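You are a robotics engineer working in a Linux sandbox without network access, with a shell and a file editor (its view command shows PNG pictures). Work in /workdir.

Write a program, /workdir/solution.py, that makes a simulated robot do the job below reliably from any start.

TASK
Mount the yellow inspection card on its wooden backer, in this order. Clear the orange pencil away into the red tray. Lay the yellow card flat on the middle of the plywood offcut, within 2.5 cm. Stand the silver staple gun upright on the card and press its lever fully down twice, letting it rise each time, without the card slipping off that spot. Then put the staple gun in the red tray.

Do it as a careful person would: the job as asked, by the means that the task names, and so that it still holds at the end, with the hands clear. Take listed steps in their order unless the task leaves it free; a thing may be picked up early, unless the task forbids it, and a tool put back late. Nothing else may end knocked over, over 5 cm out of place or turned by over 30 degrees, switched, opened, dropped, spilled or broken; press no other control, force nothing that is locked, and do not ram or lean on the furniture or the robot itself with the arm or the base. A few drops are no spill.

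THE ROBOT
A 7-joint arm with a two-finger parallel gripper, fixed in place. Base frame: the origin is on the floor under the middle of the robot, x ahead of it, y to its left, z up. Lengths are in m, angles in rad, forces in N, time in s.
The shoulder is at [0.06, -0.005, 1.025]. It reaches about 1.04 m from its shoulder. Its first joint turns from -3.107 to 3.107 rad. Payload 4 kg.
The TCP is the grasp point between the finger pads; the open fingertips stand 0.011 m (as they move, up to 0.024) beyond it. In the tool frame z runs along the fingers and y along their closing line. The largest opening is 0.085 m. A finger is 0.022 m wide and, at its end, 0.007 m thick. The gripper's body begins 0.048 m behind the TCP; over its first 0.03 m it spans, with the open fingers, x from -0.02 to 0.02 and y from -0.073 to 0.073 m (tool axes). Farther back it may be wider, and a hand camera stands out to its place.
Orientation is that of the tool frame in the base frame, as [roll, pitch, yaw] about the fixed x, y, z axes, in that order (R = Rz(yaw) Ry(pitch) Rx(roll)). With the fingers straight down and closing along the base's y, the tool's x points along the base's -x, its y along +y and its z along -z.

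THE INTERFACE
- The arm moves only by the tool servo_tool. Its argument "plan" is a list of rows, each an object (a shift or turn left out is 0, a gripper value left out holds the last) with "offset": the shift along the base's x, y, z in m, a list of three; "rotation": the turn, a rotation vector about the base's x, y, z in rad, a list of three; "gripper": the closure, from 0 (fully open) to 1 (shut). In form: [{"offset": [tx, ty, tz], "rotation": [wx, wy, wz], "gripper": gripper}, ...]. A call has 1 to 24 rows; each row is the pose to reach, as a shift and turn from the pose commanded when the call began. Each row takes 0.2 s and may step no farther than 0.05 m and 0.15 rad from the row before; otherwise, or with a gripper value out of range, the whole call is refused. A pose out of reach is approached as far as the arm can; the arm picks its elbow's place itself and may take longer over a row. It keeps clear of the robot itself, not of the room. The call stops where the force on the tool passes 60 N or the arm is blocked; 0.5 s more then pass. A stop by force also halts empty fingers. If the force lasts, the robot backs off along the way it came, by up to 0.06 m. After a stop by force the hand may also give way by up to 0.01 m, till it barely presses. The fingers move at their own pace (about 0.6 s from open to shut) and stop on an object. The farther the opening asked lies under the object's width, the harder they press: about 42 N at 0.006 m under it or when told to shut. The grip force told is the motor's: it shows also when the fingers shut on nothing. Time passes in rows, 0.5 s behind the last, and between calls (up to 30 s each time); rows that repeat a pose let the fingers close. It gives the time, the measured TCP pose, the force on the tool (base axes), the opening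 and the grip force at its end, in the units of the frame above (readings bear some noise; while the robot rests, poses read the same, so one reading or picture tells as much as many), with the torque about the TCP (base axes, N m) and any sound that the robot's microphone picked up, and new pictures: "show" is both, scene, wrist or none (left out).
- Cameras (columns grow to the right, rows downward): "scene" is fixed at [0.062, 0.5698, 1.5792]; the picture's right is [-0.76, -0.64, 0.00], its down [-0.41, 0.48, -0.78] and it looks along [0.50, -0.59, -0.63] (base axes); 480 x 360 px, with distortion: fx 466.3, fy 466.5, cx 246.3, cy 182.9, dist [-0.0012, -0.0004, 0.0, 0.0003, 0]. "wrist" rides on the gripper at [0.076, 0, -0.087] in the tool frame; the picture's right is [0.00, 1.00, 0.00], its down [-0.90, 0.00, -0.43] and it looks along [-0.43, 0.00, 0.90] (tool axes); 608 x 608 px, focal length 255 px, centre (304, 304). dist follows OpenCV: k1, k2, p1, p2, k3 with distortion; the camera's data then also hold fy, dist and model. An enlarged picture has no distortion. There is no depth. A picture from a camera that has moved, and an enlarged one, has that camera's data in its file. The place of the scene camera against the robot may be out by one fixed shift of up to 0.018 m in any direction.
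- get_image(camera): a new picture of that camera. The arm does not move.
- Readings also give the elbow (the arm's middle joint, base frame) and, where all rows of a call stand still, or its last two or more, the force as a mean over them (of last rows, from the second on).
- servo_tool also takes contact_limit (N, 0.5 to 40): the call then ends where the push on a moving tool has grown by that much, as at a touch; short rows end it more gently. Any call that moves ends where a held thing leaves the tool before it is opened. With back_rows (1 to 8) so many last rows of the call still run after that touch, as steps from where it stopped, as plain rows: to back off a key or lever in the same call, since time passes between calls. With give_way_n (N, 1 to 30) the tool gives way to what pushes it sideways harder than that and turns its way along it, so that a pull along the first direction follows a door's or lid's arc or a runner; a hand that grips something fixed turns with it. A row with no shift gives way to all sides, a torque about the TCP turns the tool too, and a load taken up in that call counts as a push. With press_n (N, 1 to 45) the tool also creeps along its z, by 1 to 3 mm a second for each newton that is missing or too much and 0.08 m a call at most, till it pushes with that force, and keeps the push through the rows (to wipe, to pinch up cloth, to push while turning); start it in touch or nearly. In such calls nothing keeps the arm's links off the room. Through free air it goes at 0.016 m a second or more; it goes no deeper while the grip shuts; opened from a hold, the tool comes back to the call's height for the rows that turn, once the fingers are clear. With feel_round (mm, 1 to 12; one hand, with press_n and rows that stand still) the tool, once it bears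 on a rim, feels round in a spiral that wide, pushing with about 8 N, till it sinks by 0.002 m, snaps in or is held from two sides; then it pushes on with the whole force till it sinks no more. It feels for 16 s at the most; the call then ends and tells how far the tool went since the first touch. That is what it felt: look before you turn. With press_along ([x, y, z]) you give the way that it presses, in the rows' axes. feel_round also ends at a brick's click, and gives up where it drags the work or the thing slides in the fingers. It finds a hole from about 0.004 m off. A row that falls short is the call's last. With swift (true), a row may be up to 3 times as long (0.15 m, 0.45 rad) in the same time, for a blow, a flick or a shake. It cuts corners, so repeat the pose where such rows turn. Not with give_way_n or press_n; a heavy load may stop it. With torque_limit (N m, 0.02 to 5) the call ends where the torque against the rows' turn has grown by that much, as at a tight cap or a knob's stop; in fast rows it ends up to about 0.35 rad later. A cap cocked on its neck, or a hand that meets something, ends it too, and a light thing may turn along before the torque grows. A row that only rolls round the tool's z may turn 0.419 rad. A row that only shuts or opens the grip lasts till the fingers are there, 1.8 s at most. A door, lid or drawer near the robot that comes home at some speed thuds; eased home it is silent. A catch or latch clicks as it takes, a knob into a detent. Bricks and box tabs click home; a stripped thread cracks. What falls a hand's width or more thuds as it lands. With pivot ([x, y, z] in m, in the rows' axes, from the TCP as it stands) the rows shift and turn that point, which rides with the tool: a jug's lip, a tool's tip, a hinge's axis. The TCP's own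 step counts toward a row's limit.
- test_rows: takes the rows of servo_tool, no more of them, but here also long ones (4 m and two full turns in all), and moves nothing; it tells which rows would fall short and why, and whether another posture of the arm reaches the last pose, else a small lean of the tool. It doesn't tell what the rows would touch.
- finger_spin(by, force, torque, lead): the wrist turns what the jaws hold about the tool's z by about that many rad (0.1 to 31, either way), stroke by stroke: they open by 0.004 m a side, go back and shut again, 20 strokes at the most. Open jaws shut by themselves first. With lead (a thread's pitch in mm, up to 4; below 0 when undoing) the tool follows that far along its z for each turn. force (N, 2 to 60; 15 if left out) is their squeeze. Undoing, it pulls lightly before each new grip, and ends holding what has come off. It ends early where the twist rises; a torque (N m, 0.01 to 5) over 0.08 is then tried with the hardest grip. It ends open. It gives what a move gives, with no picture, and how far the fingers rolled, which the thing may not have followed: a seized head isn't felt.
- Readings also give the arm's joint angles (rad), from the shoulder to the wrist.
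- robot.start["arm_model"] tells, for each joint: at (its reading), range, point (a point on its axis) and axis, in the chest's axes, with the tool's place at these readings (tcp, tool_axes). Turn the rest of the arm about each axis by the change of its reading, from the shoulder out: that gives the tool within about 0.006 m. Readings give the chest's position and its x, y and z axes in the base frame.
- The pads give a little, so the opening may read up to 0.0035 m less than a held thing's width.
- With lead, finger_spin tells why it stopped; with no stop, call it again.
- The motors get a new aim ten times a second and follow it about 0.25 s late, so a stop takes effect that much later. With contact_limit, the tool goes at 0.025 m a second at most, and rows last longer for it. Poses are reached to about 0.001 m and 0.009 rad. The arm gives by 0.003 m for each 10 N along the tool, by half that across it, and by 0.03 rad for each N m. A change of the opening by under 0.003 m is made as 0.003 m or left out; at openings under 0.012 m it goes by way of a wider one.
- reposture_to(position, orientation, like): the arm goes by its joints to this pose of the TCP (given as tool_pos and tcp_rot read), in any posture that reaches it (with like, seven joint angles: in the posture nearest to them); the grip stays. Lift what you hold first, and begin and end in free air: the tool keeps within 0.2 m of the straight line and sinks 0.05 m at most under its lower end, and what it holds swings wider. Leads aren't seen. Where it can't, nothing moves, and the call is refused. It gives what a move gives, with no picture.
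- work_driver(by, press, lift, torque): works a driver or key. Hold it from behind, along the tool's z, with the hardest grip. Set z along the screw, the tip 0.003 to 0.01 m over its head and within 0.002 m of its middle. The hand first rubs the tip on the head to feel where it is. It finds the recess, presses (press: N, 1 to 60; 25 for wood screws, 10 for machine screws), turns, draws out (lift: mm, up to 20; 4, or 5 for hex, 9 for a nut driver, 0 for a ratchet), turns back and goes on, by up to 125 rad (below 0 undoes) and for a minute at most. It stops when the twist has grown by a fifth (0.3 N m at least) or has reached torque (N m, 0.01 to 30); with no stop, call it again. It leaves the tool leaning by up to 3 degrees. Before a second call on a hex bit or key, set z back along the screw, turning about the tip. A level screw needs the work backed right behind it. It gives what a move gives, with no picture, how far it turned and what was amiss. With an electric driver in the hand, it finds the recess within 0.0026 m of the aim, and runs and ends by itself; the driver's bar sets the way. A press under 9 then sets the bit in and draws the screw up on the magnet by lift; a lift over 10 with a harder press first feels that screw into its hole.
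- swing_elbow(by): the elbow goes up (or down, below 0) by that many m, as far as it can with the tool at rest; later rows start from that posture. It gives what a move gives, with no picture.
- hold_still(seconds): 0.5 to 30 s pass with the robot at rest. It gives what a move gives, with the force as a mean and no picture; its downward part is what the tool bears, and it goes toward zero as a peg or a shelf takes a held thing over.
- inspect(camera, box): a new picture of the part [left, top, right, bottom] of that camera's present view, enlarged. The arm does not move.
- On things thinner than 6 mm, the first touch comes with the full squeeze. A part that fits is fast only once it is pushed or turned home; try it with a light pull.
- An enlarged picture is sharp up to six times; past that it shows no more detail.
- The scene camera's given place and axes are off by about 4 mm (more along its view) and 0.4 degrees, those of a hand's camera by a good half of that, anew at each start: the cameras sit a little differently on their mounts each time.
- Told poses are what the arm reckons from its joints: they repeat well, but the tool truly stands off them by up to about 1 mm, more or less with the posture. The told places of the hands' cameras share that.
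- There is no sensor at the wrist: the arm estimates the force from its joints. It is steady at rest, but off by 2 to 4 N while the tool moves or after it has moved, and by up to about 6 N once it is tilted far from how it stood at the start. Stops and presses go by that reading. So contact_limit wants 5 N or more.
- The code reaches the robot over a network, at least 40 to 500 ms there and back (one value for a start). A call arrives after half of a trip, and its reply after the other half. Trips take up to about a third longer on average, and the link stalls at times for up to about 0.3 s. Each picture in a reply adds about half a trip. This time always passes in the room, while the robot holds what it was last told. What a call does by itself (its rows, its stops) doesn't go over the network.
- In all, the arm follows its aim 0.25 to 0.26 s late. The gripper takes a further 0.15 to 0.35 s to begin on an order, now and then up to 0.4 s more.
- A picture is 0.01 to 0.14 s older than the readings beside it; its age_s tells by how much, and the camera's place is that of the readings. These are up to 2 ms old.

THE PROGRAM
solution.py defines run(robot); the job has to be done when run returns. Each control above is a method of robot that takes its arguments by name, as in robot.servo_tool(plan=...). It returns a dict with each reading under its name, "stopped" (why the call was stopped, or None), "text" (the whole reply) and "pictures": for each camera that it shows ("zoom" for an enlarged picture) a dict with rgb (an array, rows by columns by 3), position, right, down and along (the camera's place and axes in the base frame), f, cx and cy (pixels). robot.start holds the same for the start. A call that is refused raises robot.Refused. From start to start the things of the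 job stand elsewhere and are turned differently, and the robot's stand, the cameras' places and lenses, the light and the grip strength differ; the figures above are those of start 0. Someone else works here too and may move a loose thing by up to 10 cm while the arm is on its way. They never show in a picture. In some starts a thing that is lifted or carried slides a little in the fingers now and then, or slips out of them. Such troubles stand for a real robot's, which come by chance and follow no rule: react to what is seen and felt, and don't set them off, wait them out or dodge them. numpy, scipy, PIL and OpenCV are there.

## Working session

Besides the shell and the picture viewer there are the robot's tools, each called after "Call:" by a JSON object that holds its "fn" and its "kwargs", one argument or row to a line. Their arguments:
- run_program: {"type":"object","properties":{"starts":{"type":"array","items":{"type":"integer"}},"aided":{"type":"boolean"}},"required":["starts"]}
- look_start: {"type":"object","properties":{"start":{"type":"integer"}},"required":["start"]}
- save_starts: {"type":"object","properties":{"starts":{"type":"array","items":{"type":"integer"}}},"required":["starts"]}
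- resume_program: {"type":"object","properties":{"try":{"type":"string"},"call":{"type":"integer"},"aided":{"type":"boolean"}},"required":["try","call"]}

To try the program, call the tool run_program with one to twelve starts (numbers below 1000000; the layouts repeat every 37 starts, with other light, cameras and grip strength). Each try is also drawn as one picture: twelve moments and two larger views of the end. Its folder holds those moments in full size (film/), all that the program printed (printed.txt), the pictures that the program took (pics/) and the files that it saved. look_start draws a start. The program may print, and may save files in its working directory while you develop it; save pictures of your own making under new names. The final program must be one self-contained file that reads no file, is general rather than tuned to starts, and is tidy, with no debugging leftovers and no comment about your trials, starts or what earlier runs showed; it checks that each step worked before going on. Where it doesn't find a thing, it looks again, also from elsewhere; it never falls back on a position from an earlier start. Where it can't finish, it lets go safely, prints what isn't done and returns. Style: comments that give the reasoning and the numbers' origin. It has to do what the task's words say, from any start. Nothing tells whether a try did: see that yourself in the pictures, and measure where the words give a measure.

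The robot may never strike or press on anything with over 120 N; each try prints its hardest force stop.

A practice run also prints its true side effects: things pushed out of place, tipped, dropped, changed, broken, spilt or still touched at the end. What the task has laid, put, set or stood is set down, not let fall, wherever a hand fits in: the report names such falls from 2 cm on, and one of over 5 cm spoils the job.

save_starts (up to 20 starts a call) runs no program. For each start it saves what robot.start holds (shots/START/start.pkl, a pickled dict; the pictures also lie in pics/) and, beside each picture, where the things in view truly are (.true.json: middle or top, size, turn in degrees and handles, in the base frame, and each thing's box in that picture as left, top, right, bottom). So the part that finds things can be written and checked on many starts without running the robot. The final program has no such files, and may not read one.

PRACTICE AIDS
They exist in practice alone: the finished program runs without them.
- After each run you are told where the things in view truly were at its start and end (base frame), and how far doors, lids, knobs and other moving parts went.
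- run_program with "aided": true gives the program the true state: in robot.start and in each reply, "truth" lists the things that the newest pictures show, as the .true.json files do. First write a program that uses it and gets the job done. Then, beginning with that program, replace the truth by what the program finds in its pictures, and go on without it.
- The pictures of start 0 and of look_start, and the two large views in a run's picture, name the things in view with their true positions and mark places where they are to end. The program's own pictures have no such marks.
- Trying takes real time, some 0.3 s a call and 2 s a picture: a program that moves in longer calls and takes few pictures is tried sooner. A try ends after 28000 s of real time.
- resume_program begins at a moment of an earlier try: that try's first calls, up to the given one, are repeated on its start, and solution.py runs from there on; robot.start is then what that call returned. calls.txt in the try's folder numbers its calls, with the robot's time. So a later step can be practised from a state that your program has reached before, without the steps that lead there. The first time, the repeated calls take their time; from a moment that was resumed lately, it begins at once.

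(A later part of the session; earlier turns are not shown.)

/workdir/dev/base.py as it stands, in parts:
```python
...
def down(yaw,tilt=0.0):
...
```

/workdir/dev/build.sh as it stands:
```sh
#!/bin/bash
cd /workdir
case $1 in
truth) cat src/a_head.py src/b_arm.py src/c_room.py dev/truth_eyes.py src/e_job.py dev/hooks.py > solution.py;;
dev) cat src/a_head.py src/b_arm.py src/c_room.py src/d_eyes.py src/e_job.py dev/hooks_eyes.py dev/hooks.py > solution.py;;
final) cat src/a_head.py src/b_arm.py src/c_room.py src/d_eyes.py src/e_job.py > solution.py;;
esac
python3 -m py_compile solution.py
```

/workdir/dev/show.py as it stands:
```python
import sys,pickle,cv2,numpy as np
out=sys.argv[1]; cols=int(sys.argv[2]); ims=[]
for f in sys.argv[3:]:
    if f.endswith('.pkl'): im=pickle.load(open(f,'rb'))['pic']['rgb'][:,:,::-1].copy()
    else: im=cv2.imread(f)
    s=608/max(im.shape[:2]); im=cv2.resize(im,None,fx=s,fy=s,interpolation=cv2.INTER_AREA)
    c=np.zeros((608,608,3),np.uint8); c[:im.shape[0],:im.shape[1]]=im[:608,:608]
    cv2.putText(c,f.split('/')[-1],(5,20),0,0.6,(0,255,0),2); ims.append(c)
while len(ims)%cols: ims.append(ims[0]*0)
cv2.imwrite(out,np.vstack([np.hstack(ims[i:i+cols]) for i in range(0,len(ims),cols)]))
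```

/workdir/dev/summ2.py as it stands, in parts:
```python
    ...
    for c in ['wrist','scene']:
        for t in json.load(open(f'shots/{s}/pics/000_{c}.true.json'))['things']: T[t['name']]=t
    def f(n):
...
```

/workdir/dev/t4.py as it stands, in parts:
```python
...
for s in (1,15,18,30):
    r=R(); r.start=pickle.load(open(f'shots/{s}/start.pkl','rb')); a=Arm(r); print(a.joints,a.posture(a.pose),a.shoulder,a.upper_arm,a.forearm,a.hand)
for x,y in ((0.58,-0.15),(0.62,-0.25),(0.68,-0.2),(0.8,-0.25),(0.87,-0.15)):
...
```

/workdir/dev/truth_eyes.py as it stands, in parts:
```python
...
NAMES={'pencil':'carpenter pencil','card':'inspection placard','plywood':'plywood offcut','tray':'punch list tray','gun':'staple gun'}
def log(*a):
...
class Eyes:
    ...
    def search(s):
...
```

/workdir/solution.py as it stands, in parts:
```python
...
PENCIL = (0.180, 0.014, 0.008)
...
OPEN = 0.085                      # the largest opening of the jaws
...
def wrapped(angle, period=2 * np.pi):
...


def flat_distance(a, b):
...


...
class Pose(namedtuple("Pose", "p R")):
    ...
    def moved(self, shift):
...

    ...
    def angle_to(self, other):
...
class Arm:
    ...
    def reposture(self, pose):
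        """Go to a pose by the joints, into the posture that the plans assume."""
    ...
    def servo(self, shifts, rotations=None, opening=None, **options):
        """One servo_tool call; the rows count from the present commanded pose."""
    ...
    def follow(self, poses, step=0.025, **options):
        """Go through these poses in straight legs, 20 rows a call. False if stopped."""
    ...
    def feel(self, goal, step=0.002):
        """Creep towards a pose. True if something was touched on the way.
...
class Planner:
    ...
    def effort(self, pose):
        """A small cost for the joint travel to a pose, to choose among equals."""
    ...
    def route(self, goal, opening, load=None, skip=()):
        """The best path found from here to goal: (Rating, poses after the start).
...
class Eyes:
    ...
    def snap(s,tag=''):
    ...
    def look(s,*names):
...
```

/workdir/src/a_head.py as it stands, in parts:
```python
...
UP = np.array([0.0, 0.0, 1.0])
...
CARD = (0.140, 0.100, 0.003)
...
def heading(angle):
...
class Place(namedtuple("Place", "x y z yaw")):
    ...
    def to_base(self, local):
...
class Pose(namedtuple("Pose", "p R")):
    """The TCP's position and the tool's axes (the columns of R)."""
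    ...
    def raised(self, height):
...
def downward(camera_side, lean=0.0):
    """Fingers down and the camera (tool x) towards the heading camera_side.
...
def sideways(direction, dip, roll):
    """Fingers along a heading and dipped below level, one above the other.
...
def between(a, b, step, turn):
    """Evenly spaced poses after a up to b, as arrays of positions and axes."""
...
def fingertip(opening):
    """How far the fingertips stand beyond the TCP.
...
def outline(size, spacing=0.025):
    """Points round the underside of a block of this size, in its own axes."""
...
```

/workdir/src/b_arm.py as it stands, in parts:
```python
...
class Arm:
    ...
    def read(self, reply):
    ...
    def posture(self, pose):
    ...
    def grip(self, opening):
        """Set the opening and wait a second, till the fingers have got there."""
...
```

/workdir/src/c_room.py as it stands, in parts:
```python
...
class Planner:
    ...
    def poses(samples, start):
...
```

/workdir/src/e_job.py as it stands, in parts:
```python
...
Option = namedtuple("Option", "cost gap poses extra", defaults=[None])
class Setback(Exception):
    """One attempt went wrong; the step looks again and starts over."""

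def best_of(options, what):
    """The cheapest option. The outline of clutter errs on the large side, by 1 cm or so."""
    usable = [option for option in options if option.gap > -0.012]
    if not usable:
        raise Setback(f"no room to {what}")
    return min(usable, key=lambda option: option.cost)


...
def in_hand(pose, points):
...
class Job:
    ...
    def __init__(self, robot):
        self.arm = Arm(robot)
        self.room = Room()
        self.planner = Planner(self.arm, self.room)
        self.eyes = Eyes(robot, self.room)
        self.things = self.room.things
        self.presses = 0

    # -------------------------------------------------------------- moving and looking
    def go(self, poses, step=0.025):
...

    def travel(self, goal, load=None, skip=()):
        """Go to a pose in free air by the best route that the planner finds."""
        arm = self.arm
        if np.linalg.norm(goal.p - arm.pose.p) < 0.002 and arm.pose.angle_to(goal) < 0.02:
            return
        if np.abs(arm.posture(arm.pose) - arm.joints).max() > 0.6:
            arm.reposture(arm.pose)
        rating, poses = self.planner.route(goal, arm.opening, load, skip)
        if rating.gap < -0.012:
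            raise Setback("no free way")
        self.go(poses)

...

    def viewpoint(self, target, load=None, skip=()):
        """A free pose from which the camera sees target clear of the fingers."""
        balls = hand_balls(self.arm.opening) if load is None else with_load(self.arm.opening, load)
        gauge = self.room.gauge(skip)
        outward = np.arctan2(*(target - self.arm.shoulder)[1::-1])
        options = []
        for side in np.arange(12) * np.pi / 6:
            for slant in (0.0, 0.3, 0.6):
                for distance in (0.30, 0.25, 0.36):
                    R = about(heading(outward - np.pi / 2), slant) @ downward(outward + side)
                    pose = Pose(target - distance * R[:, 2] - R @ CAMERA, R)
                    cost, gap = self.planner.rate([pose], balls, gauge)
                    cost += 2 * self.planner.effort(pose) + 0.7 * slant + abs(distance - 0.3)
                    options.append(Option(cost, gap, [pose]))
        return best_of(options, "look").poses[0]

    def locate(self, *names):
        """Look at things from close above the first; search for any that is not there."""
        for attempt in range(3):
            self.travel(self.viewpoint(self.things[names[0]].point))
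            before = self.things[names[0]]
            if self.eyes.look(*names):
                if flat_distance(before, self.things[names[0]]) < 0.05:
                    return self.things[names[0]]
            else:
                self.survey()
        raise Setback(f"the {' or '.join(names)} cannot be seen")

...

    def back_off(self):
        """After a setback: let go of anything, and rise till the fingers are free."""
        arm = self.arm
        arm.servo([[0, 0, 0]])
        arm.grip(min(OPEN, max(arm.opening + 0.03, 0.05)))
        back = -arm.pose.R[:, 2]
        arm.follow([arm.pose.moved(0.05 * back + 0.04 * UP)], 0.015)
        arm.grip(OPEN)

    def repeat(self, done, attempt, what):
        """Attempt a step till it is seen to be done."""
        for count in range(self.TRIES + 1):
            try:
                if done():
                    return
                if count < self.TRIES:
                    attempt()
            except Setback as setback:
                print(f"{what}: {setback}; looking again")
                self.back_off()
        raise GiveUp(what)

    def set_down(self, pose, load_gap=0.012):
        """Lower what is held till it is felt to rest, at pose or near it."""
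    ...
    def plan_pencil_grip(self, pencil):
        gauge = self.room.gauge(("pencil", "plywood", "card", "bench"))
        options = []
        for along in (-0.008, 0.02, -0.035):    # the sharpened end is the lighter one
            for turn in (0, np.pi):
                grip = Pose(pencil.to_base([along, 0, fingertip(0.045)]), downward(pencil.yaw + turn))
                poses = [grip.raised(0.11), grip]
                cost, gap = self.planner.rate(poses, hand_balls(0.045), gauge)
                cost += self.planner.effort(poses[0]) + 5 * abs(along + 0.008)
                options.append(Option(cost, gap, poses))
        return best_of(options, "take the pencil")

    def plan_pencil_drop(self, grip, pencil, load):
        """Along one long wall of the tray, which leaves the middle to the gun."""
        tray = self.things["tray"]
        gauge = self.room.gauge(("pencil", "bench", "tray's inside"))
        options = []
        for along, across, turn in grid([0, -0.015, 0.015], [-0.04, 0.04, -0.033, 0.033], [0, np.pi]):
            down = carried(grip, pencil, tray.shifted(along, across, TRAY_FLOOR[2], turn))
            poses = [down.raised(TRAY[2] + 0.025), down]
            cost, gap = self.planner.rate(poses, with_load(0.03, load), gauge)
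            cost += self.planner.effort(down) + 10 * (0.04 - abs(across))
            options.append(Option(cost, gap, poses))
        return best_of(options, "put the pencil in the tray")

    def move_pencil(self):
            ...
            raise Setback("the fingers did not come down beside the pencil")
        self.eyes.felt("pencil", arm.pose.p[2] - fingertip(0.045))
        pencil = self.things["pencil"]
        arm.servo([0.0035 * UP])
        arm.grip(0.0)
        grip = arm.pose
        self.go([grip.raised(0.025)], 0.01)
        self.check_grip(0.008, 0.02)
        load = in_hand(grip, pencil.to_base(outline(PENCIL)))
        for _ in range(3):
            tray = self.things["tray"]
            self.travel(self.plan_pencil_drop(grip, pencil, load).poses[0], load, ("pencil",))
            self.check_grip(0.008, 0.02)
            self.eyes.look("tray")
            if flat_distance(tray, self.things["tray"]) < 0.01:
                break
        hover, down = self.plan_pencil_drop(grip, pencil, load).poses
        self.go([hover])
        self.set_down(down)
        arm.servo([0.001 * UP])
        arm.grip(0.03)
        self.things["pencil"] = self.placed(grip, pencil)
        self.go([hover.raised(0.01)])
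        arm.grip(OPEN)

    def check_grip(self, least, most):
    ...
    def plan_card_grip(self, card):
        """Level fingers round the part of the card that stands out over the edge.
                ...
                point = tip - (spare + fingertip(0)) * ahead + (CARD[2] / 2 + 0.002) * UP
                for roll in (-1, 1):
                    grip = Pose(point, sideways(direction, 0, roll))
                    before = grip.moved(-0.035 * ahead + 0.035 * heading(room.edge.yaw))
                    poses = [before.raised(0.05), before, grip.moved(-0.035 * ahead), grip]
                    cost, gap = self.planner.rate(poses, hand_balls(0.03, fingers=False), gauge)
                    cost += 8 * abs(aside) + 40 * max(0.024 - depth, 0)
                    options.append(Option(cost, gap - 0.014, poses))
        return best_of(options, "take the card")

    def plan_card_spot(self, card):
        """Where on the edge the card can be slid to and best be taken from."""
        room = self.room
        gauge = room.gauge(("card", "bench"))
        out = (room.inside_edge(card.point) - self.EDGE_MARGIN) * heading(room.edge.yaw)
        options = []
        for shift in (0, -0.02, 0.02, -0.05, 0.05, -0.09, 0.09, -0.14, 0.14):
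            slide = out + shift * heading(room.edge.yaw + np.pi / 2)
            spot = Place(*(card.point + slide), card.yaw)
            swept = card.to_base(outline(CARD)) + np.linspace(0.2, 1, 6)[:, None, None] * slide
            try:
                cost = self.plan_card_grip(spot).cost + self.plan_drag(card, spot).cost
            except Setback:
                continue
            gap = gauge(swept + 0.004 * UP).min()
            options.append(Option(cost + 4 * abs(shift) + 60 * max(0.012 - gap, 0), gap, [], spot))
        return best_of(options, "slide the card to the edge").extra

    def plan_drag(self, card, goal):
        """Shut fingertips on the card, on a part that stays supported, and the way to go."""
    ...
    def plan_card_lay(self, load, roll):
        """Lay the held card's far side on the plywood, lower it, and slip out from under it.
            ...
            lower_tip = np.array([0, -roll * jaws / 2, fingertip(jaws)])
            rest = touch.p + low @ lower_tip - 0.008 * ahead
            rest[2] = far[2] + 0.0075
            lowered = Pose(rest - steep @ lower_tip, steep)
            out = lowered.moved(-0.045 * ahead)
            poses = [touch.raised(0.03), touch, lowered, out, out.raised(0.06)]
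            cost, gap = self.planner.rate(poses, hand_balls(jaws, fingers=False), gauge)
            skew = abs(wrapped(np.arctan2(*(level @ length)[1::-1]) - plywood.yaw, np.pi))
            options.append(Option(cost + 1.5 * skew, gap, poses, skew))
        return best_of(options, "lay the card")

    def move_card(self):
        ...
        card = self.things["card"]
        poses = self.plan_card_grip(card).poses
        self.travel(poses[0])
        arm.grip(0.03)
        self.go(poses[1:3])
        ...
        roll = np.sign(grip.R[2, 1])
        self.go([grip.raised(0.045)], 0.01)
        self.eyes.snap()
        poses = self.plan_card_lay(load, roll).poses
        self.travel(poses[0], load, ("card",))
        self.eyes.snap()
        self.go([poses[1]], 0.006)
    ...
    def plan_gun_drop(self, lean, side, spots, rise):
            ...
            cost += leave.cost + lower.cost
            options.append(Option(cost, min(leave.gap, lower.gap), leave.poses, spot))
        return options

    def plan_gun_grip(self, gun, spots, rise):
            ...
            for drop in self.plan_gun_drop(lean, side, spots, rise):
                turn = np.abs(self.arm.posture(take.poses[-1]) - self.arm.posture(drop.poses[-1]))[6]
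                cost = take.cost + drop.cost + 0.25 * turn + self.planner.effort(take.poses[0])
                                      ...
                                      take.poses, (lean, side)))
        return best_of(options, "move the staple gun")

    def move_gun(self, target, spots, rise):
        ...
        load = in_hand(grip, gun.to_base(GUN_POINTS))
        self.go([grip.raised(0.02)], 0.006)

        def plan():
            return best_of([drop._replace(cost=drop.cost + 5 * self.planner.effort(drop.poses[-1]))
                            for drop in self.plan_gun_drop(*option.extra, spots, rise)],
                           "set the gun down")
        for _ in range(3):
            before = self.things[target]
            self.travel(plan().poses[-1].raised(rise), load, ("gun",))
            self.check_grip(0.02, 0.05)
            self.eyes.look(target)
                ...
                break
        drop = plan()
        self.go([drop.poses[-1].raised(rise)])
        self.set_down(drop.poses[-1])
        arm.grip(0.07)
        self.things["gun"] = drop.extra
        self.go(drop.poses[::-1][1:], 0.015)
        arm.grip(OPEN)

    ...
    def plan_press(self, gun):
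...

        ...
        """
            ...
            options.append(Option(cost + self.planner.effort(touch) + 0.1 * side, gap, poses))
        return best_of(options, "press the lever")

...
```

```bash
cd /workdir && cat > dev/fake.py <<'EOF'
"""Kinematic stand-in for the robot: checks that the plans exist in every layout."""
import sys,json,pickle,time,numpy as np
src=''.join(open(f).read() for f in ['src/a_head.py','src/b_arm.py','src/c_room.py','dev/truth_eyes.py','src/e_job.py'])
exec(src)
def layout(s):
    d=pickle.load(open(f'shots/{s}/start.pkl','rb')); T={}
    for c in ['wrist','scene']:
        for t in json.load(open(f'shots/{s}/pics/000_{c}.true.json'))['things']: T[t['name']]=t
    d['truth']=list(T.values()); return d
class R: Refused=KeyError
def make(s):
    r=R(); r.start=layout(s); job=Job(r); job.eyes.search(); return job
def put(arm,pose): arm.pose=pose; arm.joints=arm.posture(pose)
EOF
cat > /tmp/t.py <<'EOF'
exec(open('dev/fake.py').read())
np.set_printoptions(precision=2,suppress=True,linewidth=170)
import types
job=make(13); arm=job.arm; put(arm,Pose(np.array([0.6,-0.15,1.1]),downward(0)))
spot=job.plan_card_spot(job.things['card']); job.things['card']=spot
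o=job.plan_card_grip(spot); grip=o.poses[-1]; put(arm,grip.raised(0.045)); print(grip, arm.joints)
load=in_hand(grip,spot.to_base(outline(CARD)+CARD[2]/2*UP))*[1,0,1]; roll=np.sign(grip.R[2,1])
global best_of
bo=best_of
best_of=lambda o,w:o
for x in job.plan_card_lay(load,roll):
    z=x.poses[0].R[:,2]
    if x.gap>-0.5: print(round(np.degrees(np.arctan2(z[1],z[0]))),round(x.cost,2),round(x.gap,3),round(np.degrees(x.extra)),arm.posture(x.poses[0]),arm.posture(x.poses[2]))
EOF
python3 /tmp/t.py
```

```text
Pose(p=array([ 0.61, -0.23,  0.88]), R=array([[ 0.79,  0.  ,  0.62],
       [-0.62,  0.  ,  0.79],
       [ 0.  , -1.  ,  0.  ]])) [-0.92  1.22  0.    1.22 -1.37  1.74  0.89]
-112 3.52 0.001 52 [0.53 0.82 0.   1.4  0.62 1.9  2.11] [0.46 0.69 0.   1.57 0.49 1.53 2.12]
-104 3.64 -0.002 45 [0.59 0.77 0.   1.51 0.67 1.81 2.12] [0.51 0.64 0.   1.66 0.54 1.46 2.15]
-97 2.68 0.003 37 [0.65 0.72 0.   1.62 0.72 1.73 2.12] [0.55 0.6  0.   1.75 0.6  1.39 2.17]
-90 1.27 0.013 30 [0.71 0.67 0.   1.74 0.77 1.65 2.11] [0.6  0.55 0.   1.85 0.65 1.31 2.19]
-82 1.07 0.013 22 [0.77 0.61 0.   1.86 0.82 1.57 2.1 ] [0.64 0.5  0.   1.95 0.71 1.24 2.21]
-74 0.76 0.014 15 [0.82 0.56 0.   1.98 0.88 1.49 2.07] [0.68 0.45 0.   2.05 0.78 1.16 2.21]
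-67 0.28 0.02 7 [0.88 0.51 0.   2.1  0.95 1.42 2.05] [0.72 0.4  0.   2.15 0.86 1.09 2.22]
-60 0.01 0.027 0 [0.93 0.45 0.   2.22 1.03 1.35 2.01] [0.74 0.35 0.   2.25 0.95 1.02 2.21]
-52 0.4 0.036 8 [0.98 0.4  0.   2.34 1.11 1.29 1.96] [0.76 0.29 0.   2.35 1.05 0.94 2.2 ]
46 2.18 0.036 75 [-1.09  0.4   0.    2.35 -1.12  1.28  1.18] [-0.87  0.29  0.    2.35 -1.06  0.94  0.94]
53 1.75 0.035 67 [-1.04  0.45  0.    2.23 -1.03  1.35  1.13] [-0.85  0.35  0.    2.25 -0.96  1.01  0.93]
60 1.56 0.026 60 [-0.99  0.5   0.    2.11 -0.95  1.42  1.1 ] [-0.82  0.4   0.    2.15 -0.87  1.09  0.93]
68 1.52 0.018 52 [-0.93  0.56  0.    1.99 -0.89  1.49  1.07] [-0.79  0.45  0.    2.05 -0.79  1.16  0.93]
76 1.75 0.012 45 [-0.88  0.61  0.    1.87 -0.83  1.56  1.05] [-0.75  0.5   0.    1.95 -0.72  1.23  0.94]
83 1.72 0.01 37 [-0.82  0.66  0.    1.75 -0.77  1.64  1.03] [-0.71  0.55  0.    1.85 -0.66  1.31  0.95]
90 1.52 0.01 29 [-0.76  0.72  0.    1.63 -0.72  1.73  1.03] [-0.66  0.6   0.    1.76 -0.6   1.38  0.97]
98 1.32 0.01 22 [-0.7   0.77  0.    1.52 -0.67  1.81  1.02] [-0.61  0.64  0.    1.66 -0.55  1.46  0.99]
106 1.15 0.013 15 [-0.64  0.82  0.    1.4  -0.62  1.89  1.03] [-0.57  0.68  0.    1.57 -0.49  1.53  1.02]
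```

```bash
cd /workdir && python3 - <<'EOF'
import re
s=open('src/e_job.py').read()
def rep(a,b,cnt=1):
    global s
    assert s.count(a)>=1,a
    s=s.replace(a,b) if cnt==0 else s.replace(a,b,cnt)
rep('''def best_of(options, what):
    """The cheapest option. The outline of clutter errs on the large side, by 1 cm or so."""
    usable = [option for option in options if option.gap > -0.012]
    if not usable:
        raise Setback(f"no room to {what}")
    return min(usable, key=lambda option: option.cost)
''','''LEAST_GAP = -0.012    # the outlines of hand and clutter err on the large side by this much


def ranked(options, what):
    """The usable options, the cheapest first."""
    usable = [option for option in options if option.gap > LEAST_GAP]
    if not usable:
        raise Setback(f"no room to {what}")
    return sorted(usable, key=lambda option: option.cost)
''')
rep("return best_of(options, \"look\").poses[0]","return ranked(options, \"look\")")
rep("def viewpoint(self, target, load=None, skip=()):","def viewpoints(self, target, load=None, skip=()):")
rep('"""A free pose from which','"""Free poses from which')
rep("self.travel(self.viewpoint(self.things[names[0]].point))","self.reach(self.viewpoints(self.things[names[0]].point))")
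a=s.index("    def travel(self"); b=s.index("    def viewpoints")
s=s[:a]+'''    def reach(self, options, load=None, skip=()):
        """Go to the first pose of the best option that a free route leads to."""
        arm = self.arm
        if np.abs(arm.posture(arm.pose) - arm.joints).max() > 0.6:
            arm.reposture(arm.pose)
        blocked = []
        for option in options:
            goal = option.poses[0]
            if np.linalg.norm(goal.p - arm.pose.p) < 0.001 and arm.pose.angle_to(goal) < 0.01:
                return option
            posture = arm.posture(goal)
            if len(blocked) < 5 and all(np.abs(posture - q).max() > 0.4 for q in blocked):
                rating, poses = self.planner.route(goal, arm.opening, load, skip)
                if rating.gap > LEAST_GAP:
                    self.go(poses)
                    return option
                blocked.append(posture)
        raise Setback("no free way")

    def travel(self, goal, load=None, skip=()):
        self.reach([Option(0, 0, [goal])], load, skip)

    def hover_over(self, name, plan):
        """Go to the start of an option of plan(place) and see that the thing is still there."""
        for _ in range(4):
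            before = self.things[name]
            self.reach(plan(before))
            if not self.eyes.look(name):
                self.locate(name)
            elif flat_distance(before, self.things[name]) < 0.012 \\
                    and abs(wrapped(before.yaw - self.things[name].yaw)) < 0.15:
                return self.reach(plan(self.things[name]))
        raise Setback(f"the {name} does not stay put")

'''+s[b:]
a=s.index("    def back_off(self"); b=s.index("    def repeat(")
s=s[:a]+'''    def put_back(self):
        """Return what is held to where it was taken, or else set it down right here."""
        arm = self.arm
        name, grip, load = self.held
        try:
            self.travel(grip.raised(0.025), load, (name, "tray's inside"))
            self.set_down(grip)
        except Setback:
            arm.servo([[0, 0, 0]])
            lowest = (arm.pose.p + load @ arm.pose.R.T)[:, 2].min()
            if arm.opening > 0.0015:
                arm.feel(arm.pose.raised(self.room.top - lowest - 0.01), 0.004)

    def back_off(self):
        """After a setback: set down what is held, let go, and draw the fingers clear."""
        arm = self.arm
        arm.servo([[0, 0, 0]])
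        if self.held and arm.opening > 0.0015:
            self.put_back()
        self.held = None
        arm.grip(min(OPEN, arm.opening + 0.03))
        if arm.pose.p[2] < self.room.top + 0.19:
            back = arm.pose.moved(-0.05 * arm.pose.R[:, 2])
            arm.follow([back, back.raised(0.04)], 0.015)
        arm.grip(OPEN)

'''+s[b:]
rep("        self.presses = 0\n","        self.held = None      # (name, pose at which it was taken, its points in the tool's axes)\n        self.presses = 0\n")
for w in ("take the pencil","put the pencil in the tray","take the card","slide the card","lay the card","move the staple gun","press the lever"):
    rep(f'return best_of(options, "{w}")',f'return ranked(options, "{w}")')
rep('return best_of(options, "slide the card to the edge").extra','return ranked(options, "slide the card to the edge")[0].extra')
rep("self.plan_card_grip(spot).cost + self.plan_drag(card, spot).cost","self.plan_card_grip(spot)[0].cost + self.plan_drag(card, spot)[0].cost")
# pencil
rep('''        load = in_hand(grip, pencil.to_base(outline(PENCIL)))
        for _ in range(3):
            tray = self.things["tray"]
            self.travel(self.plan_pencil_drop(grip, pencil, load).poses[0], load, ("pencil",))
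''','''        load = in_hand(grip, pencil.to_base(outline(PENCIL)))
        self.held = "pencil", grip, load
        for _ in range(3):
            tray = self.things["tray"]
            self.reach(self.plan_pencil_drop(grip, pencil, load), load, ("pencil",))
''')
rep('''        hover, down = self.plan_pencil_drop(grip, pencil, load).poses
        self.go([hover])
        self.set_down(down)
        arm.servo([0.001 * UP])
        arm.grip(0.03)
''','''        hover, down = self.reach(self.plan_pencil_drop(grip, pencil, load), load, ("pencil",)).poses
        self.set_down(down)
        arm.servo([0.001 * UP])
        arm.grip(0.03)
        self.held = None
''')
rep("options.append(Option(cost + 1.5 * skew, gap, poses, skew))","options.append(Option(cost + 1.5 * skew + 10 * self.planner.effort(touch), gap, poses))")
rep('''        poses = self.plan_card_grip(card).poses
        self.travel(poses[0])
''','''        poses = self.reach(self.plan_card_grip(card)).poses
''')
rep('''        self.go([grip.raised(0.045)], 0.01)
        self.eyes.snap()
        poses = self.plan_card_lay(load, roll).poses
        self.travel(poses[0], load, ("card",))
''','''        self.check_grip(0.0015, 0.006)
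        self.held = "card", grip, load
        self.go([grip.raised(0.045)], 0.01)
        self.eyes.snap()
        poses = self.reach(self.plan_card_lay(load, roll), load, ("card",)).poses
''')
rep('''        arm.grip(0.03)
        self.go([poses[2]], 0.004)
''','''        arm.grip(0.03)
        self.held = None
        self.go([poses[2]], 0.004)
''')
rep('''        self.go([grip.raised(0.02)], 0.006)

        def plan():
            return best_of([drop._replace(cost=drop.cost + 5 * self.planner.effort(drop.poses[-1]))
                            for drop in self.plan_gun_drop(*option.extra, spots, rise)],
                           "set the gun down")
        for _ in range(3):
            before = self.things[target]
            self.travel(plan().poses[-1].raised(rise), load, ("gun",))
''','''        self.held = "gun", grip, load
        self.go([grip.raised(0.02)], 0.006)

        def carry():
            drops = [drop._replace(cost=drop.cost + 5 * self.planner.effort(drop.poses[0]))
                     for drop in self.plan_gun_drop(*option.extra, spots, rise)]
            return self.reach(ranked(drops, "set the gun down"), load, ("gun",))
        for _ in range(3):
            before = self.things[target]
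            carry()
''')
rep('''        drop = plan()
        self.go([drop.poses[-1].raised(rise)])
        self.set_down(drop.poses[-1])
        arm.grip(0.07)
        self.things["gun"] = drop.extra
        self.go(drop.poses[::-1][1:], 0.015)
''','''        drop = carry()
        self.set_down(drop.poses[1])
        arm.grip(0.07)
        self.held = None
        self.things["gun"] = drop.extra
        self.go(drop.poses[2:], 0.015)
''')
rep("options.append(Option(cost, min(leave.gap, lower.gap), leave.poses, spot))","poses = [down.raised(rise)] + leave.poses[::-1]\n            options.append(Option(cost, min(leave.gap, lower.gap), poses, spot))")
rep("self.arm.posture(drop.poses[-1]))[6]","self.arm.posture(drop.poses[1]))[6]")
open('src/e_job.py','w').write(s)
EOF
dev/build.sh truth && grep -n best_of solution.py
```

```text
(no output)
```

Call:
{"fn": "run_program", "kwargs": {
  "starts": [13],
  "aided": true
}}

```text
start 13: the program ran to its end; ended at 312 s after 160 calls; force stops 0; side effects: none; picture: runs/007_start13/film.png
truly, at the start (base frame, m): carpenter pencil middle [0.42, -0.031, 0.902], turned -90.0 degrees; punch list tray top [0.59, 0.25, 0.884], turned 0.0 degrees; inspection placard middle [0.649, -0.136, 0.881], turned 0.0 degrees; plywood offcut middle [0.42, -0.019, 0.889], turned -112.0 degrees; staple gun middle [0.59, 0.03, 0.93], turned -90.0 degrees; staple gun lever middle [0.59, 0.04, 1.003], turned to -0.0 degrees (shut 0.0, open 17.0); punch list tray middle [0.59, 0.25, 0.91], turned 0.0 degrees; impact driver direction switch middle [0.744, 0.049, 1.126], turned to 0.0 degrees (shut 0.0, open 50.0); impact driver chuck middle [0.759, 0.134, 1.088], turned to -0.0 degrees (shut 0.0, open 360.0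); impact driver middle [0.748, 0.07, 1.028], turned 80.0 degrees; impact driver trigger middle [0.756, 0.116, 1.029], slid to -0.0 (shut 0.0, open 0.008); cordless drill chuck middle [0.822, 0.071, 1.088], turned to 0.0 degrees (shut 0.0, open 360.0); battery pack release button middle [0.76, 0.142, 0.921], turned to -0.0 degrees (shut 0.0, open 14.0); battery pack middle [0.75, 0.083, 0.909], turned 80.0 degrees
truly, at the end (base frame, m): carpenter pencil middle [0.591, 0.217, 0.888], turned 0.0 degrees; punch list tray top [0.59, 0.25, 0.884], turned 0.0 degrees; inspection placard middle [0.421, -0.018, 0.899], turned 42.0 degrees; plywood offcut middle [0.422, -0.019, 0.889], turned -112.0 degrees; staple gun middle [0.591, 0.27, 0.934], turned 180.0 degrees; staple gun lever middle [0.601, 0.27, 1.007], turned to -0.0 degrees (shut 0.0, open 17.0); punch list tray middle [0.59, 0.25, 0.91], turned 0.0 degrees; impact driver chuck middle [0.759, 0.134, 1.088], turned to -0.0 degrees (shut 0.0, open 360.0); impact driver trigger middle [0.756, 0.116, 1.029], slid to -0.0 (shut 0.0, open 0.008); impact driver middle [0.748, 0.07, 1.028], turned 80.0 degrees; impact driver direction switch middle [0.744, 0.049, 1.126], turned to 0.0 degrees (shut 0.0, open 50.0); pipe wrench middle [0.495, 0.619, 1.095], turned -32.0 degrees; battery pack middle [0.75, 0.083, 0.909], turned 80.0 degrees; cordless drill chuck middle [0.822, 0.071, 1.088], turned to 0.0 degrees (shut 0.0, open 360.0); cordless drill trigger middle [0.837, 0.031, 1.029], slid to -0.0 (shut 0.0, open 0.008); battery pack release button middle [0.828, 0.056, 0.921], turned to -0.0 degrees (shut 0.0, open 14.0)
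truly, parts that move: staple gun lever turns from 0 (shut) to 17 (open) degrees: -0 at the start, -0 to 17 on the way, -0 at the end; impact driver direction switch turns from 0 (shut) to 50 (open) degrees: 0 at the start, 0 to 0 on the way, 0 at the end; impact driver chuck turns from 0 (shut) to 360 (open) degrees: -0 at the start, -0 to -0 on the way, -0 at the end; impact driver trigger slides from 0 (shut) to 8 (open) mm: -0 at the start, -0 to -0 on the way, -0 at the end; cordless drill chuck turns from 0 (shut) to 360 (open) degrees: 0 at the start, 0 to 0 on the way, 0 at the end; battery pack release button turns from 0 (shut) to 14 (open) degrees: -0 at the start, -0 to -0 on the way, -0 at the end; cordless drill direction switch turns from 0 (shut) to 50 (open) degrees: -0 at the start, -0 to -0 on the way, -0 at the end; cordless drill trigger slides from 0 (shut) to 8 (open) mm: -0 at the start, -0 to -0 on the way, -0 at the end
0 stopped in row 9: the force on the tool changed by as much as was aske []
    t 227.2 [0.4419 0.0337 1.0374] F [-2.8  1.6 19.6] w 0.0  ['heard: click']
    press 0.0235 [-2.8  1.6 19.6] 1
    press 0.0262 [-3.3  1.8 22.7] 0
    press 0.0293 [-3.2  2.1 26. ] 0
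    press 0.0324 [-1.6  1.2 27.3] 0
    t 232.0 [0.4425 0.0343 1.0267] F [-3.   0.  30.5] w 0.0  ['heard: thud']
    press 0.0342 [-3.   0.  30.5] 1
    press 0.0343 [-4.8 -0.1 38.5] 0
    route [0.4654 0.0636 1.114 ] cost 0.1441 gap 0.0535 n 4 cpu 0.0
    snap 28 gun_on_card/locate/look ('gun',) w 0.0853 {'gun': ([0.428, -0.003, 0.951], -112.0, 0)}
    route [0.4411 0.0295 1.1007] cost 0.1444 gap 0.0538 n 4 cpu 0.0
    snap 29 press_lever/hover_over/look ('gun',) w 0.0853 {'gun': ([0.428, -0.003, 0.951], -112.0, 0)}
    t 249.4 [0.4412 0.0294 1.0608] F [-0.1 -0.6  0.4] w 0.0 stopped in row 10: the force on the tool changed by as much as was ask []
    t 252.6 [0.4424 0.0328 1.0373] F [-2.5  1.  20.3] w 0.0  ['heard: click']
    press 0.0235 [-2.5  1.  20.3] 1
    press 0.0255 [-2.6  1.1 23.5] 0
    press 0.0287 [-2.1  1.6 26.6] 0
    press 0.0316 [-2.8 -0.1 26.8] 0
    t 257.5 [0.4428 0.0332 1.0269] F [-3.   0.8 30.1] w 0.0  ['heard: thud']
    press 0.0339 [-3.   0.8 30.1] 1
    press 0.034 [-5.3 -0.6 37.7] 0
    route [0.4666 0.0625 1.114 ] cost 0.1436 gap 0.0531 n 4 cpu 0.0
    snap 30 gun_put_away/locate/look ('gun',) w 0.0853 {'gun': ([0.428, -0.003, 0.951], -112.0, 0)}
    route [0.5143 0.2563 1.093 ] cost 0.3001 gap 0.0455 n 16 cpu 0.0
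    snap 31 put_gun_away/locate/look ('tray', 'pencil') w 0.0853 {'tray': ([0.59, 0.25, 0.91], 0.0, 0), 'pencil': ([0.591, 0.217, 0.888], 0.0, 0)}
    route [ 0.4238 -0.0135  1.0839] cost 0.3849 gap 0.0332 n 16 cpu 0.0
    snap 32 move_gun/hover_over/look ('gun',) w 0.0853 {'gun': ([0.428, -0.003, 0.951], -112.0, 0)}
    reposture True [-0.88  0.19 -0.9   1.61  0.05  1.38  1.16] -> [-0.22  0.1  -0.1   1.63 -0.1   1.38  1.32]
    route [ 0.4238 -0.0135  1.0839] cost 0.1007 gap 0.0482 n 4 cpu 0.0
    route [0.5787 0.27   1.0469] cost 0.8621 gap 0.0186 n 21 cpu 0.1
    snap 33 put_gun_away/move_gun/look ('tray',) w 0.0348 {'tray': ([0.59, 0.25, 0.91], 0.0, 0)}
    t 303.4 [0.579  0.2704 0.973 ] F [-1.  -0.6 -7.1] w 0.0348 stopped in row 9: the force on the tool changed by as much as was aske []
    route [0.5141 0.274  1.097 ] cost 0.1711 gap 0.0277 n 4 cpu 0.0
    snap 34 gun_put_away/locate/look ('gun',) w 0.0853 {'gun': ([0.591, 0.27, 0.934], 180.0, 0)}
Done.
```

View /workdir/runs/007_start13/film.png

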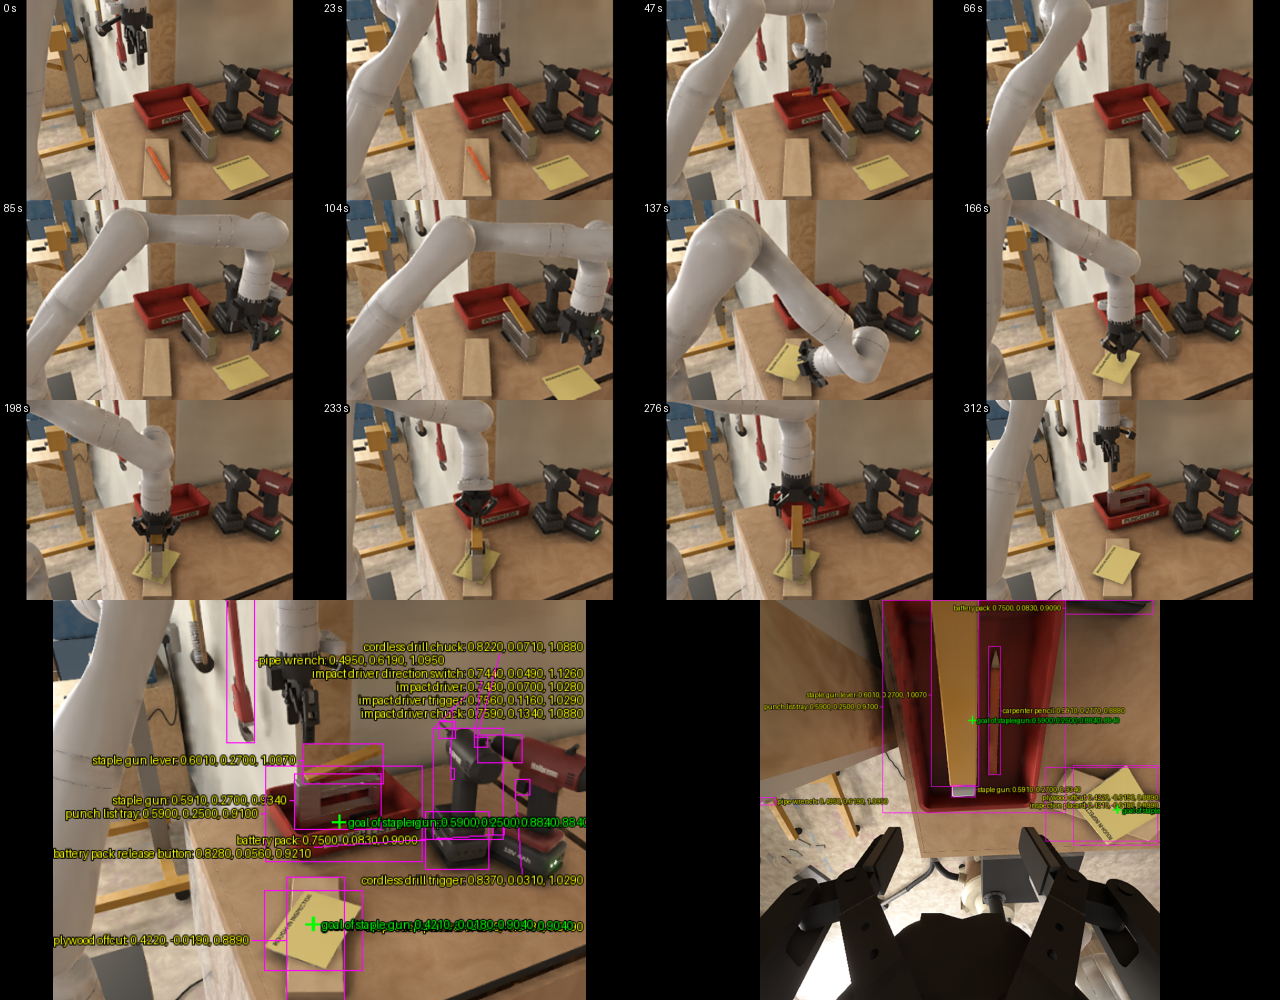

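```bash
cd /workdir && sed -n 28,75p runs/007_start13/printed.txt | cut -c1-200; python3 dev/show.py view/a.png 3 runs/007_start13/v01[4-9].pkl
```

```text
    route [ 0.649  -0.121   1.0072] cost 0.2223 gap 0.0407 n 8 cpu 0.0
    snap 12 drag_card/hover_over/look ('card',) w 0.0853 {'card': ([0.649, -0.136, 0.881], 0.0, 0)}
    route [ 0.649  -0.121   1.0072] cost 0.1013 gap 0.0407 n 4 cpu 0.0
    t 93.5 [ 0.6491 -0.1209  0.9073] F [-0.2  1.6  2. ] w 0.0 stopped in row 10: the force on the tool changed by as much as was ask []
    felt card 0.0001
    route [ 0.5759 -0.202   1.093 ] cost 0.2204 gap 0.0721 n 8 cpu 0.0
    snap 13 move_card/locate/look ('card',) w 0.0853 {'card': ([0.649, -0.186, 0.881], 0.0, 0)}
    route [ 0.5913 -0.2948  0.9335] cost 0.2846 gap 0.0452 n 16 cpu 0.0
    snap 14 repeat/move_card  w 0.0029 {'card': ([0.649, -0.186, 0.928], 0.0, 0)}
    route [ 0.427  -0.0647  0.9916] cost 0.8804 gap 0.0275 n 20 cpu 0.1
    snap 15 repeat/move_card  w 0.0029 {'card': ([0.419, -0.011, 0.966], 44.0, 25)}
    snap 16 repeat/move_card  w 0.0029 {'card': ([0.418, -0.01, 0.936], 44.0, 25)}
    snap 17 repeat/move_card  w 0.0299 {'card': ([0.405, 0.0, 0.899], 43.0, 0)}
    route [ 0.3786 -0.0827  1.111 ] cost 0.2325 gap 0.0546 n 12 cpu 0.0
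    snap 18 card_laid/locate/look ('card',) w 0.0853 {'card': ([0.405, 0.0, 0.899], 43.0, 0)}
    route [ 0.3786 -0.0827  1.093 ] cost 0.1185 gap 0.1359 n 4 cpu 0.0
    snap 19 card_laid/locate/look ('plywood', 'card') w 0.0853 {'plywood': ([0.42, -0.019, 0.889], -112.0, 0), 'card': ([0.405, 0.0, 0.899], 43.0, 0)}
    route [ 0.4152 -0.011   1.0252] cost 0.2046 gap 0.1001 n 8 cpu 0.0
    snap 20 drag_card/hover_over/look ('card',) w 0.0853 {'card': ([0.405, 0.0, 0.899], 43.0, 0)}
    route [ 0.4152 -0.011   1.0252] cost 0.1005 gap 0.0998 n 4 cpu 0.0
    t 161.2 [ 0.415  -0.0112  0.9251] F [-1.2  0.7  1. ] w 0.0 stopped in row 11: the force on the tool changed by as much as was ask []
    felt card -0.0001
    route [ 0.379  -0.0816  1.111 ] cost 0.2147 gap 0.0907 n 8 cpu 0.0
    snap 21 card_laid/locate/look ('card',) w 0.0853 {'card': ([0.42, -0.018, 0.899], 43.0, 0)}
    route [ 0.3786 -0.0827  1.093 ] cost 0.118 gap 0.1357 n 4 cpu 0.0
    snap 22 card_laid/locate/look ('plywood', 'card') w 0.0853 {'plywood': ([0.42, -0.019, 0.889], -112.0, 0), 'card': ([0.42, -0.018, 0.899], 43.0, 0)}
    route [ 0.5558 -0.0379  1.093 ] cost 0.2828 gap 0.0806 n 12 cpu 0.0
    snap 23 gun_on_card/locate/look ('gun',) w 0.0853 {'gun': ([0.59, 0.03, 0.93], -90.0, 0)}
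    route [0.59   0.0168 1.0626] cost 0.1709 gap 0.0432 n 4 cpu 0.0
    snap 24 move_gun/hover_over/look ('gun',) w 0.0853 {'gun': ([0.59, 0.03, 0.93], -90.0, 0)}
    route [ 0.4218 -0.0136  1.0086] cost 0.5689 gap 0.0193 n 11 cpu 0.1
    snap 25 staple/move_gun/look ('card',) w 0.0345 {'card': ([0.42, -0.018, 0.899], 43.0, 0)}
    route [ 0.4218 -0.0136  1.0086] cost 0.4447 gap 0.0186 n 4 cpu 0.1
    t 201.0 [ 0.422  -0.0141  0.9887] F [-1.  -0.9 -6.1] w 0.0345 stopped in row 9: the force on the tool changed by as much as was aske []
    route [ 0.4265 -0.0773  1.114 ] cost 0.1703 gap 0.0472 n 4 cpu 0.0
    snap 26 gun_on_card/locate/look ('gun',) w 0.0853 {'gun': ([0.427, -0.002, 0.951], -112.0, 0)}
    route [0.4401 0.0305 1.1007] cost 0.2092 gap 0.0494 n 28 cpu 0.0
    snap 27 press_lever/hover_over/look ('gun',) w 0.0853 {'gun': ([0.427, -0.002, 0.951], -112.0, 0)}
    t 223.9 [0.4404 0.0306 1.0609] F [-1.3 -0.2  1.3] w 0.0 stopped in row 9: the force on the tool changed by as much as was aske []
    t 227.2 [0.4419 0.0337 1.0374] F [-2.8  1.6 19.6] w 0.0  ['heard: click']
    press 0.0235 [-2.8  1.6 19.6] 1
    press 0.0262 [-3.3  1.8 22.7] 0
    press 0.0293 [-3.2  2.1 26. ] 0
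    press 0.0324 [-1.6  1.2 27.3] 0
    t 232.0 [0.4425 0.0343 1.0267] F [-3.   0.  30.5] w 0.0  ['heard: thud']
    press 0.0342 [-3.   0.  30.5] 1
    press 0.0343 [-4.8 -0.1 38.5] 0
    route [0.4654 0.0636 1.114 ] cost 0.1441 gap 0.0535 n 4 cpu 0.0
```

View /workdir/view/a.png

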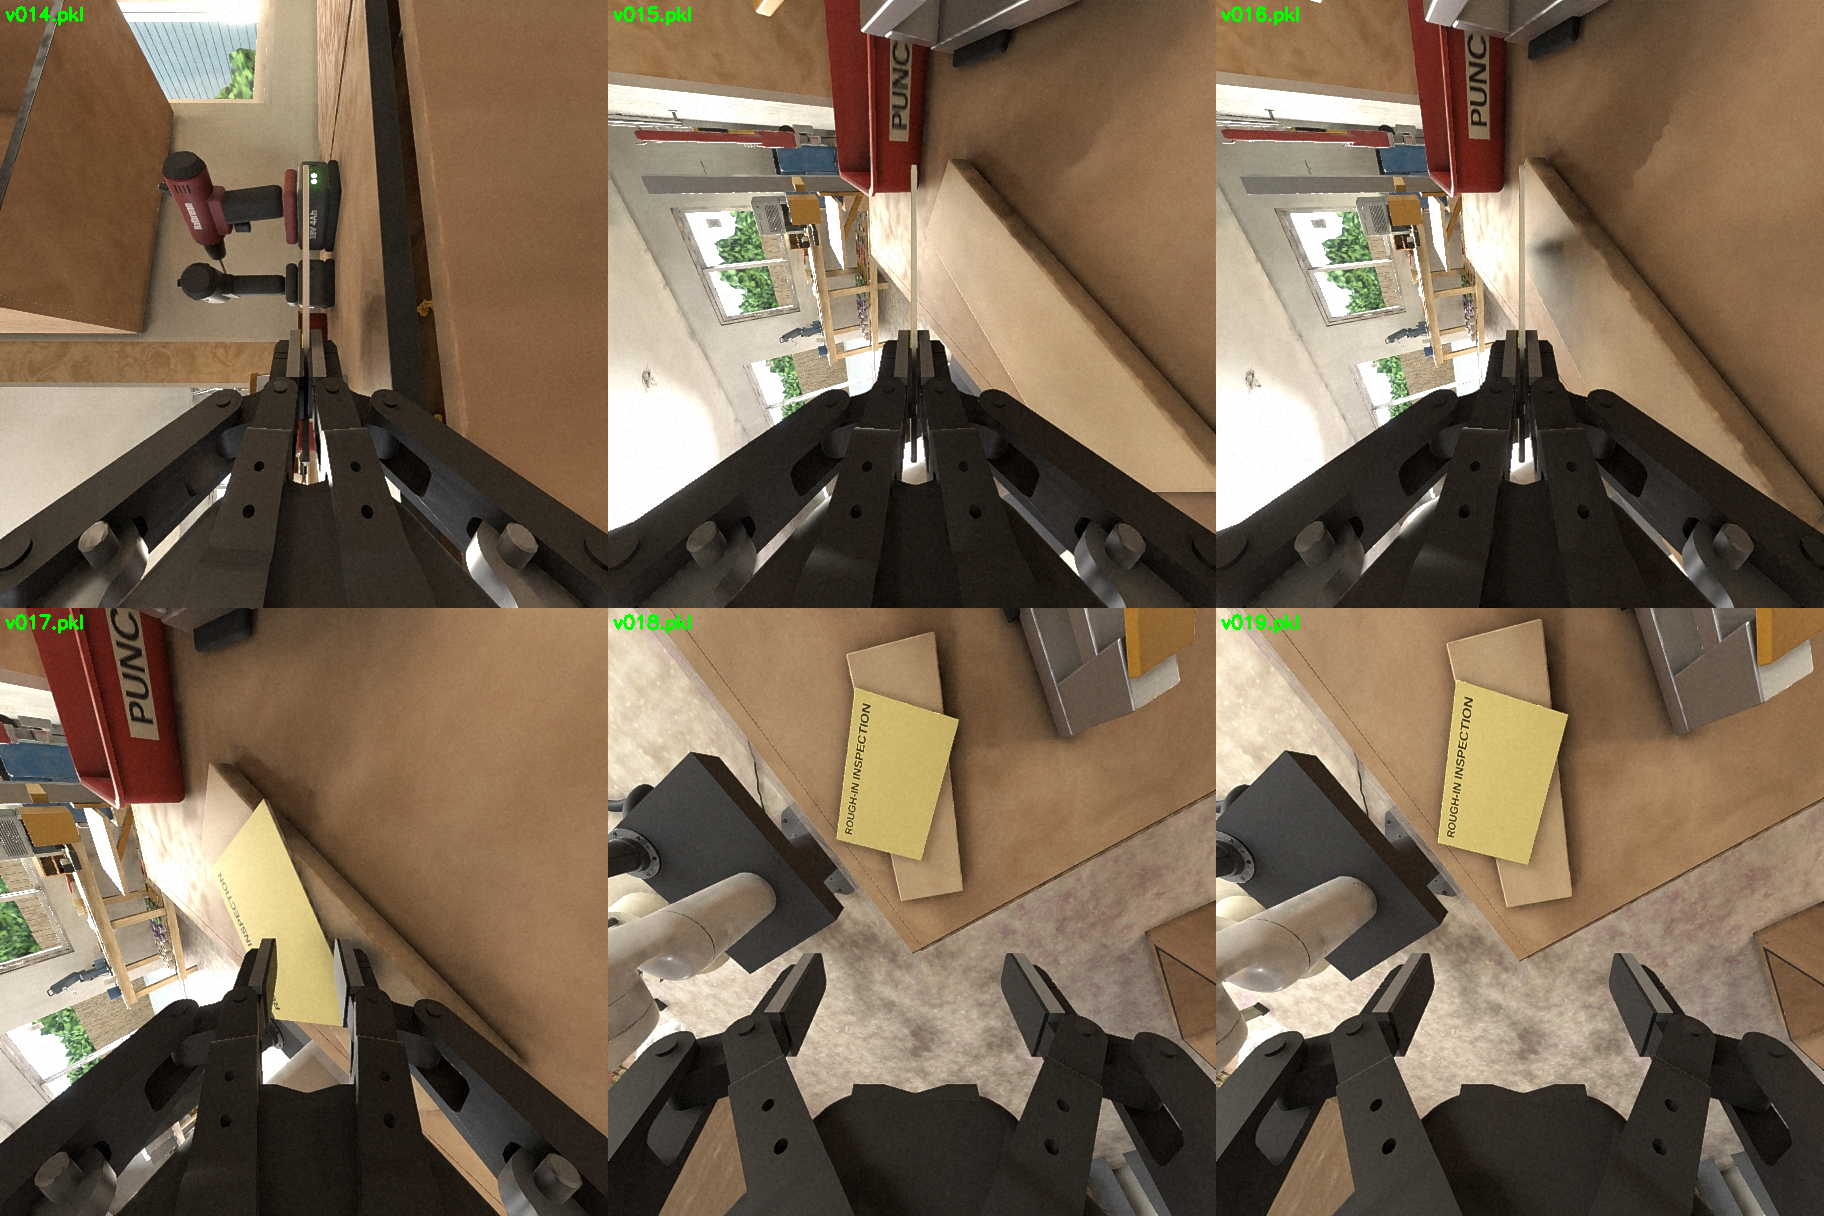

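```bash
cd /workdir && sed -n 1,200p runs/007_start13/calls.txt | cut -c1-150 | sed -n 55,85p
```

```text
55 120.2 s servo_tool
56 122.6 s servo_tool
57 124.4 s servo_tool
58 124.8 s get_image
59 129.9 s servo_tool
60 130.2 s get_image
61 132.2 s servo_tool
62 132.5 s get_image
63 134.9 s servo_tool
64 137.3 s servo_tool
65 137.7 s get_image
66 140.6 s servo_tool
67 142.0 s servo_tool
68 144.4 s servo_tool
69 147.7 s servo_tool
70 148.1 s get_image
71 149.9 s servo_tool
72 150.2 s get_image
73 152.8 s servo_tool
74 153.2 s get_image
75 155.0 s servo_tool
76 156.6 s servo_tool
77 158.2 s servo_tool
78 161.2 s servo_tool
79 162.7 s servo_tool
80 164.7 s servo_tool
81 166.5 s servo_tool
82 168.2 s servo_tool
83 170.8 s servo_tool
84 173.3 s servo_tool
85 173.6 s get_image
```

```bash
cd /workdir && cat > dev/exp_lay.py <<'EOF'

def run(robot):
    global JOB
    st=pickle.load(open('/workdir/shots/13/start.pkl','rb'))
    for k in ('arm_model','chest position'): robot.start.setdefault(k,st[k])
    robot.start.setdefault('truth',[])
    job=JOB=Job(robot); arm=job.arm
    def tell(tag):
        r=robot.get_image(camera='wrist')
        t=[t for t in r['truth'] if t['name']==NAMES['card']]
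        log(tag,arm.pose.p,'w',arm.opening,'F',arm.force,[(x.get('centre'),x['yaw'],x.get('tilt'),x.get('foot_top_z')) for x in t])
    tell('touch')
    touch=arm.pose; z=touch.R[:,2]; direction=np.arctan2(z[1],z[0]); roll=-1; ahead=heading(direction); jaws=0.03
    low,steep=(sideways(direction,np.radians(d),roll) for d in (25,45))
    lower_tip=np.array([0,-roll*jaws/2,fingertip(jaws)])
    rest=touch.p+low@lower_tip-0.008*ahead; rest[2]=0.898+0.0075
    lowered=Pose(rest-steep@lower_tip,steep)
    arm.grip(0.014); tell('open14')
    arm.grip(0.03); tell('open30')
    ps,Rs=between(touch,lowered,1,0.06)
    for p,R in zip(ps,Rs):
        arm.follow([Pose(p,R)],0.004); tell('step')
EOF
cat src/a_head.py src/b_arm.py src/c_room.py dev/truth_eyes.py src/e_job.py dev/exp_lay.py > solution.py
```

```text
(no output)
```

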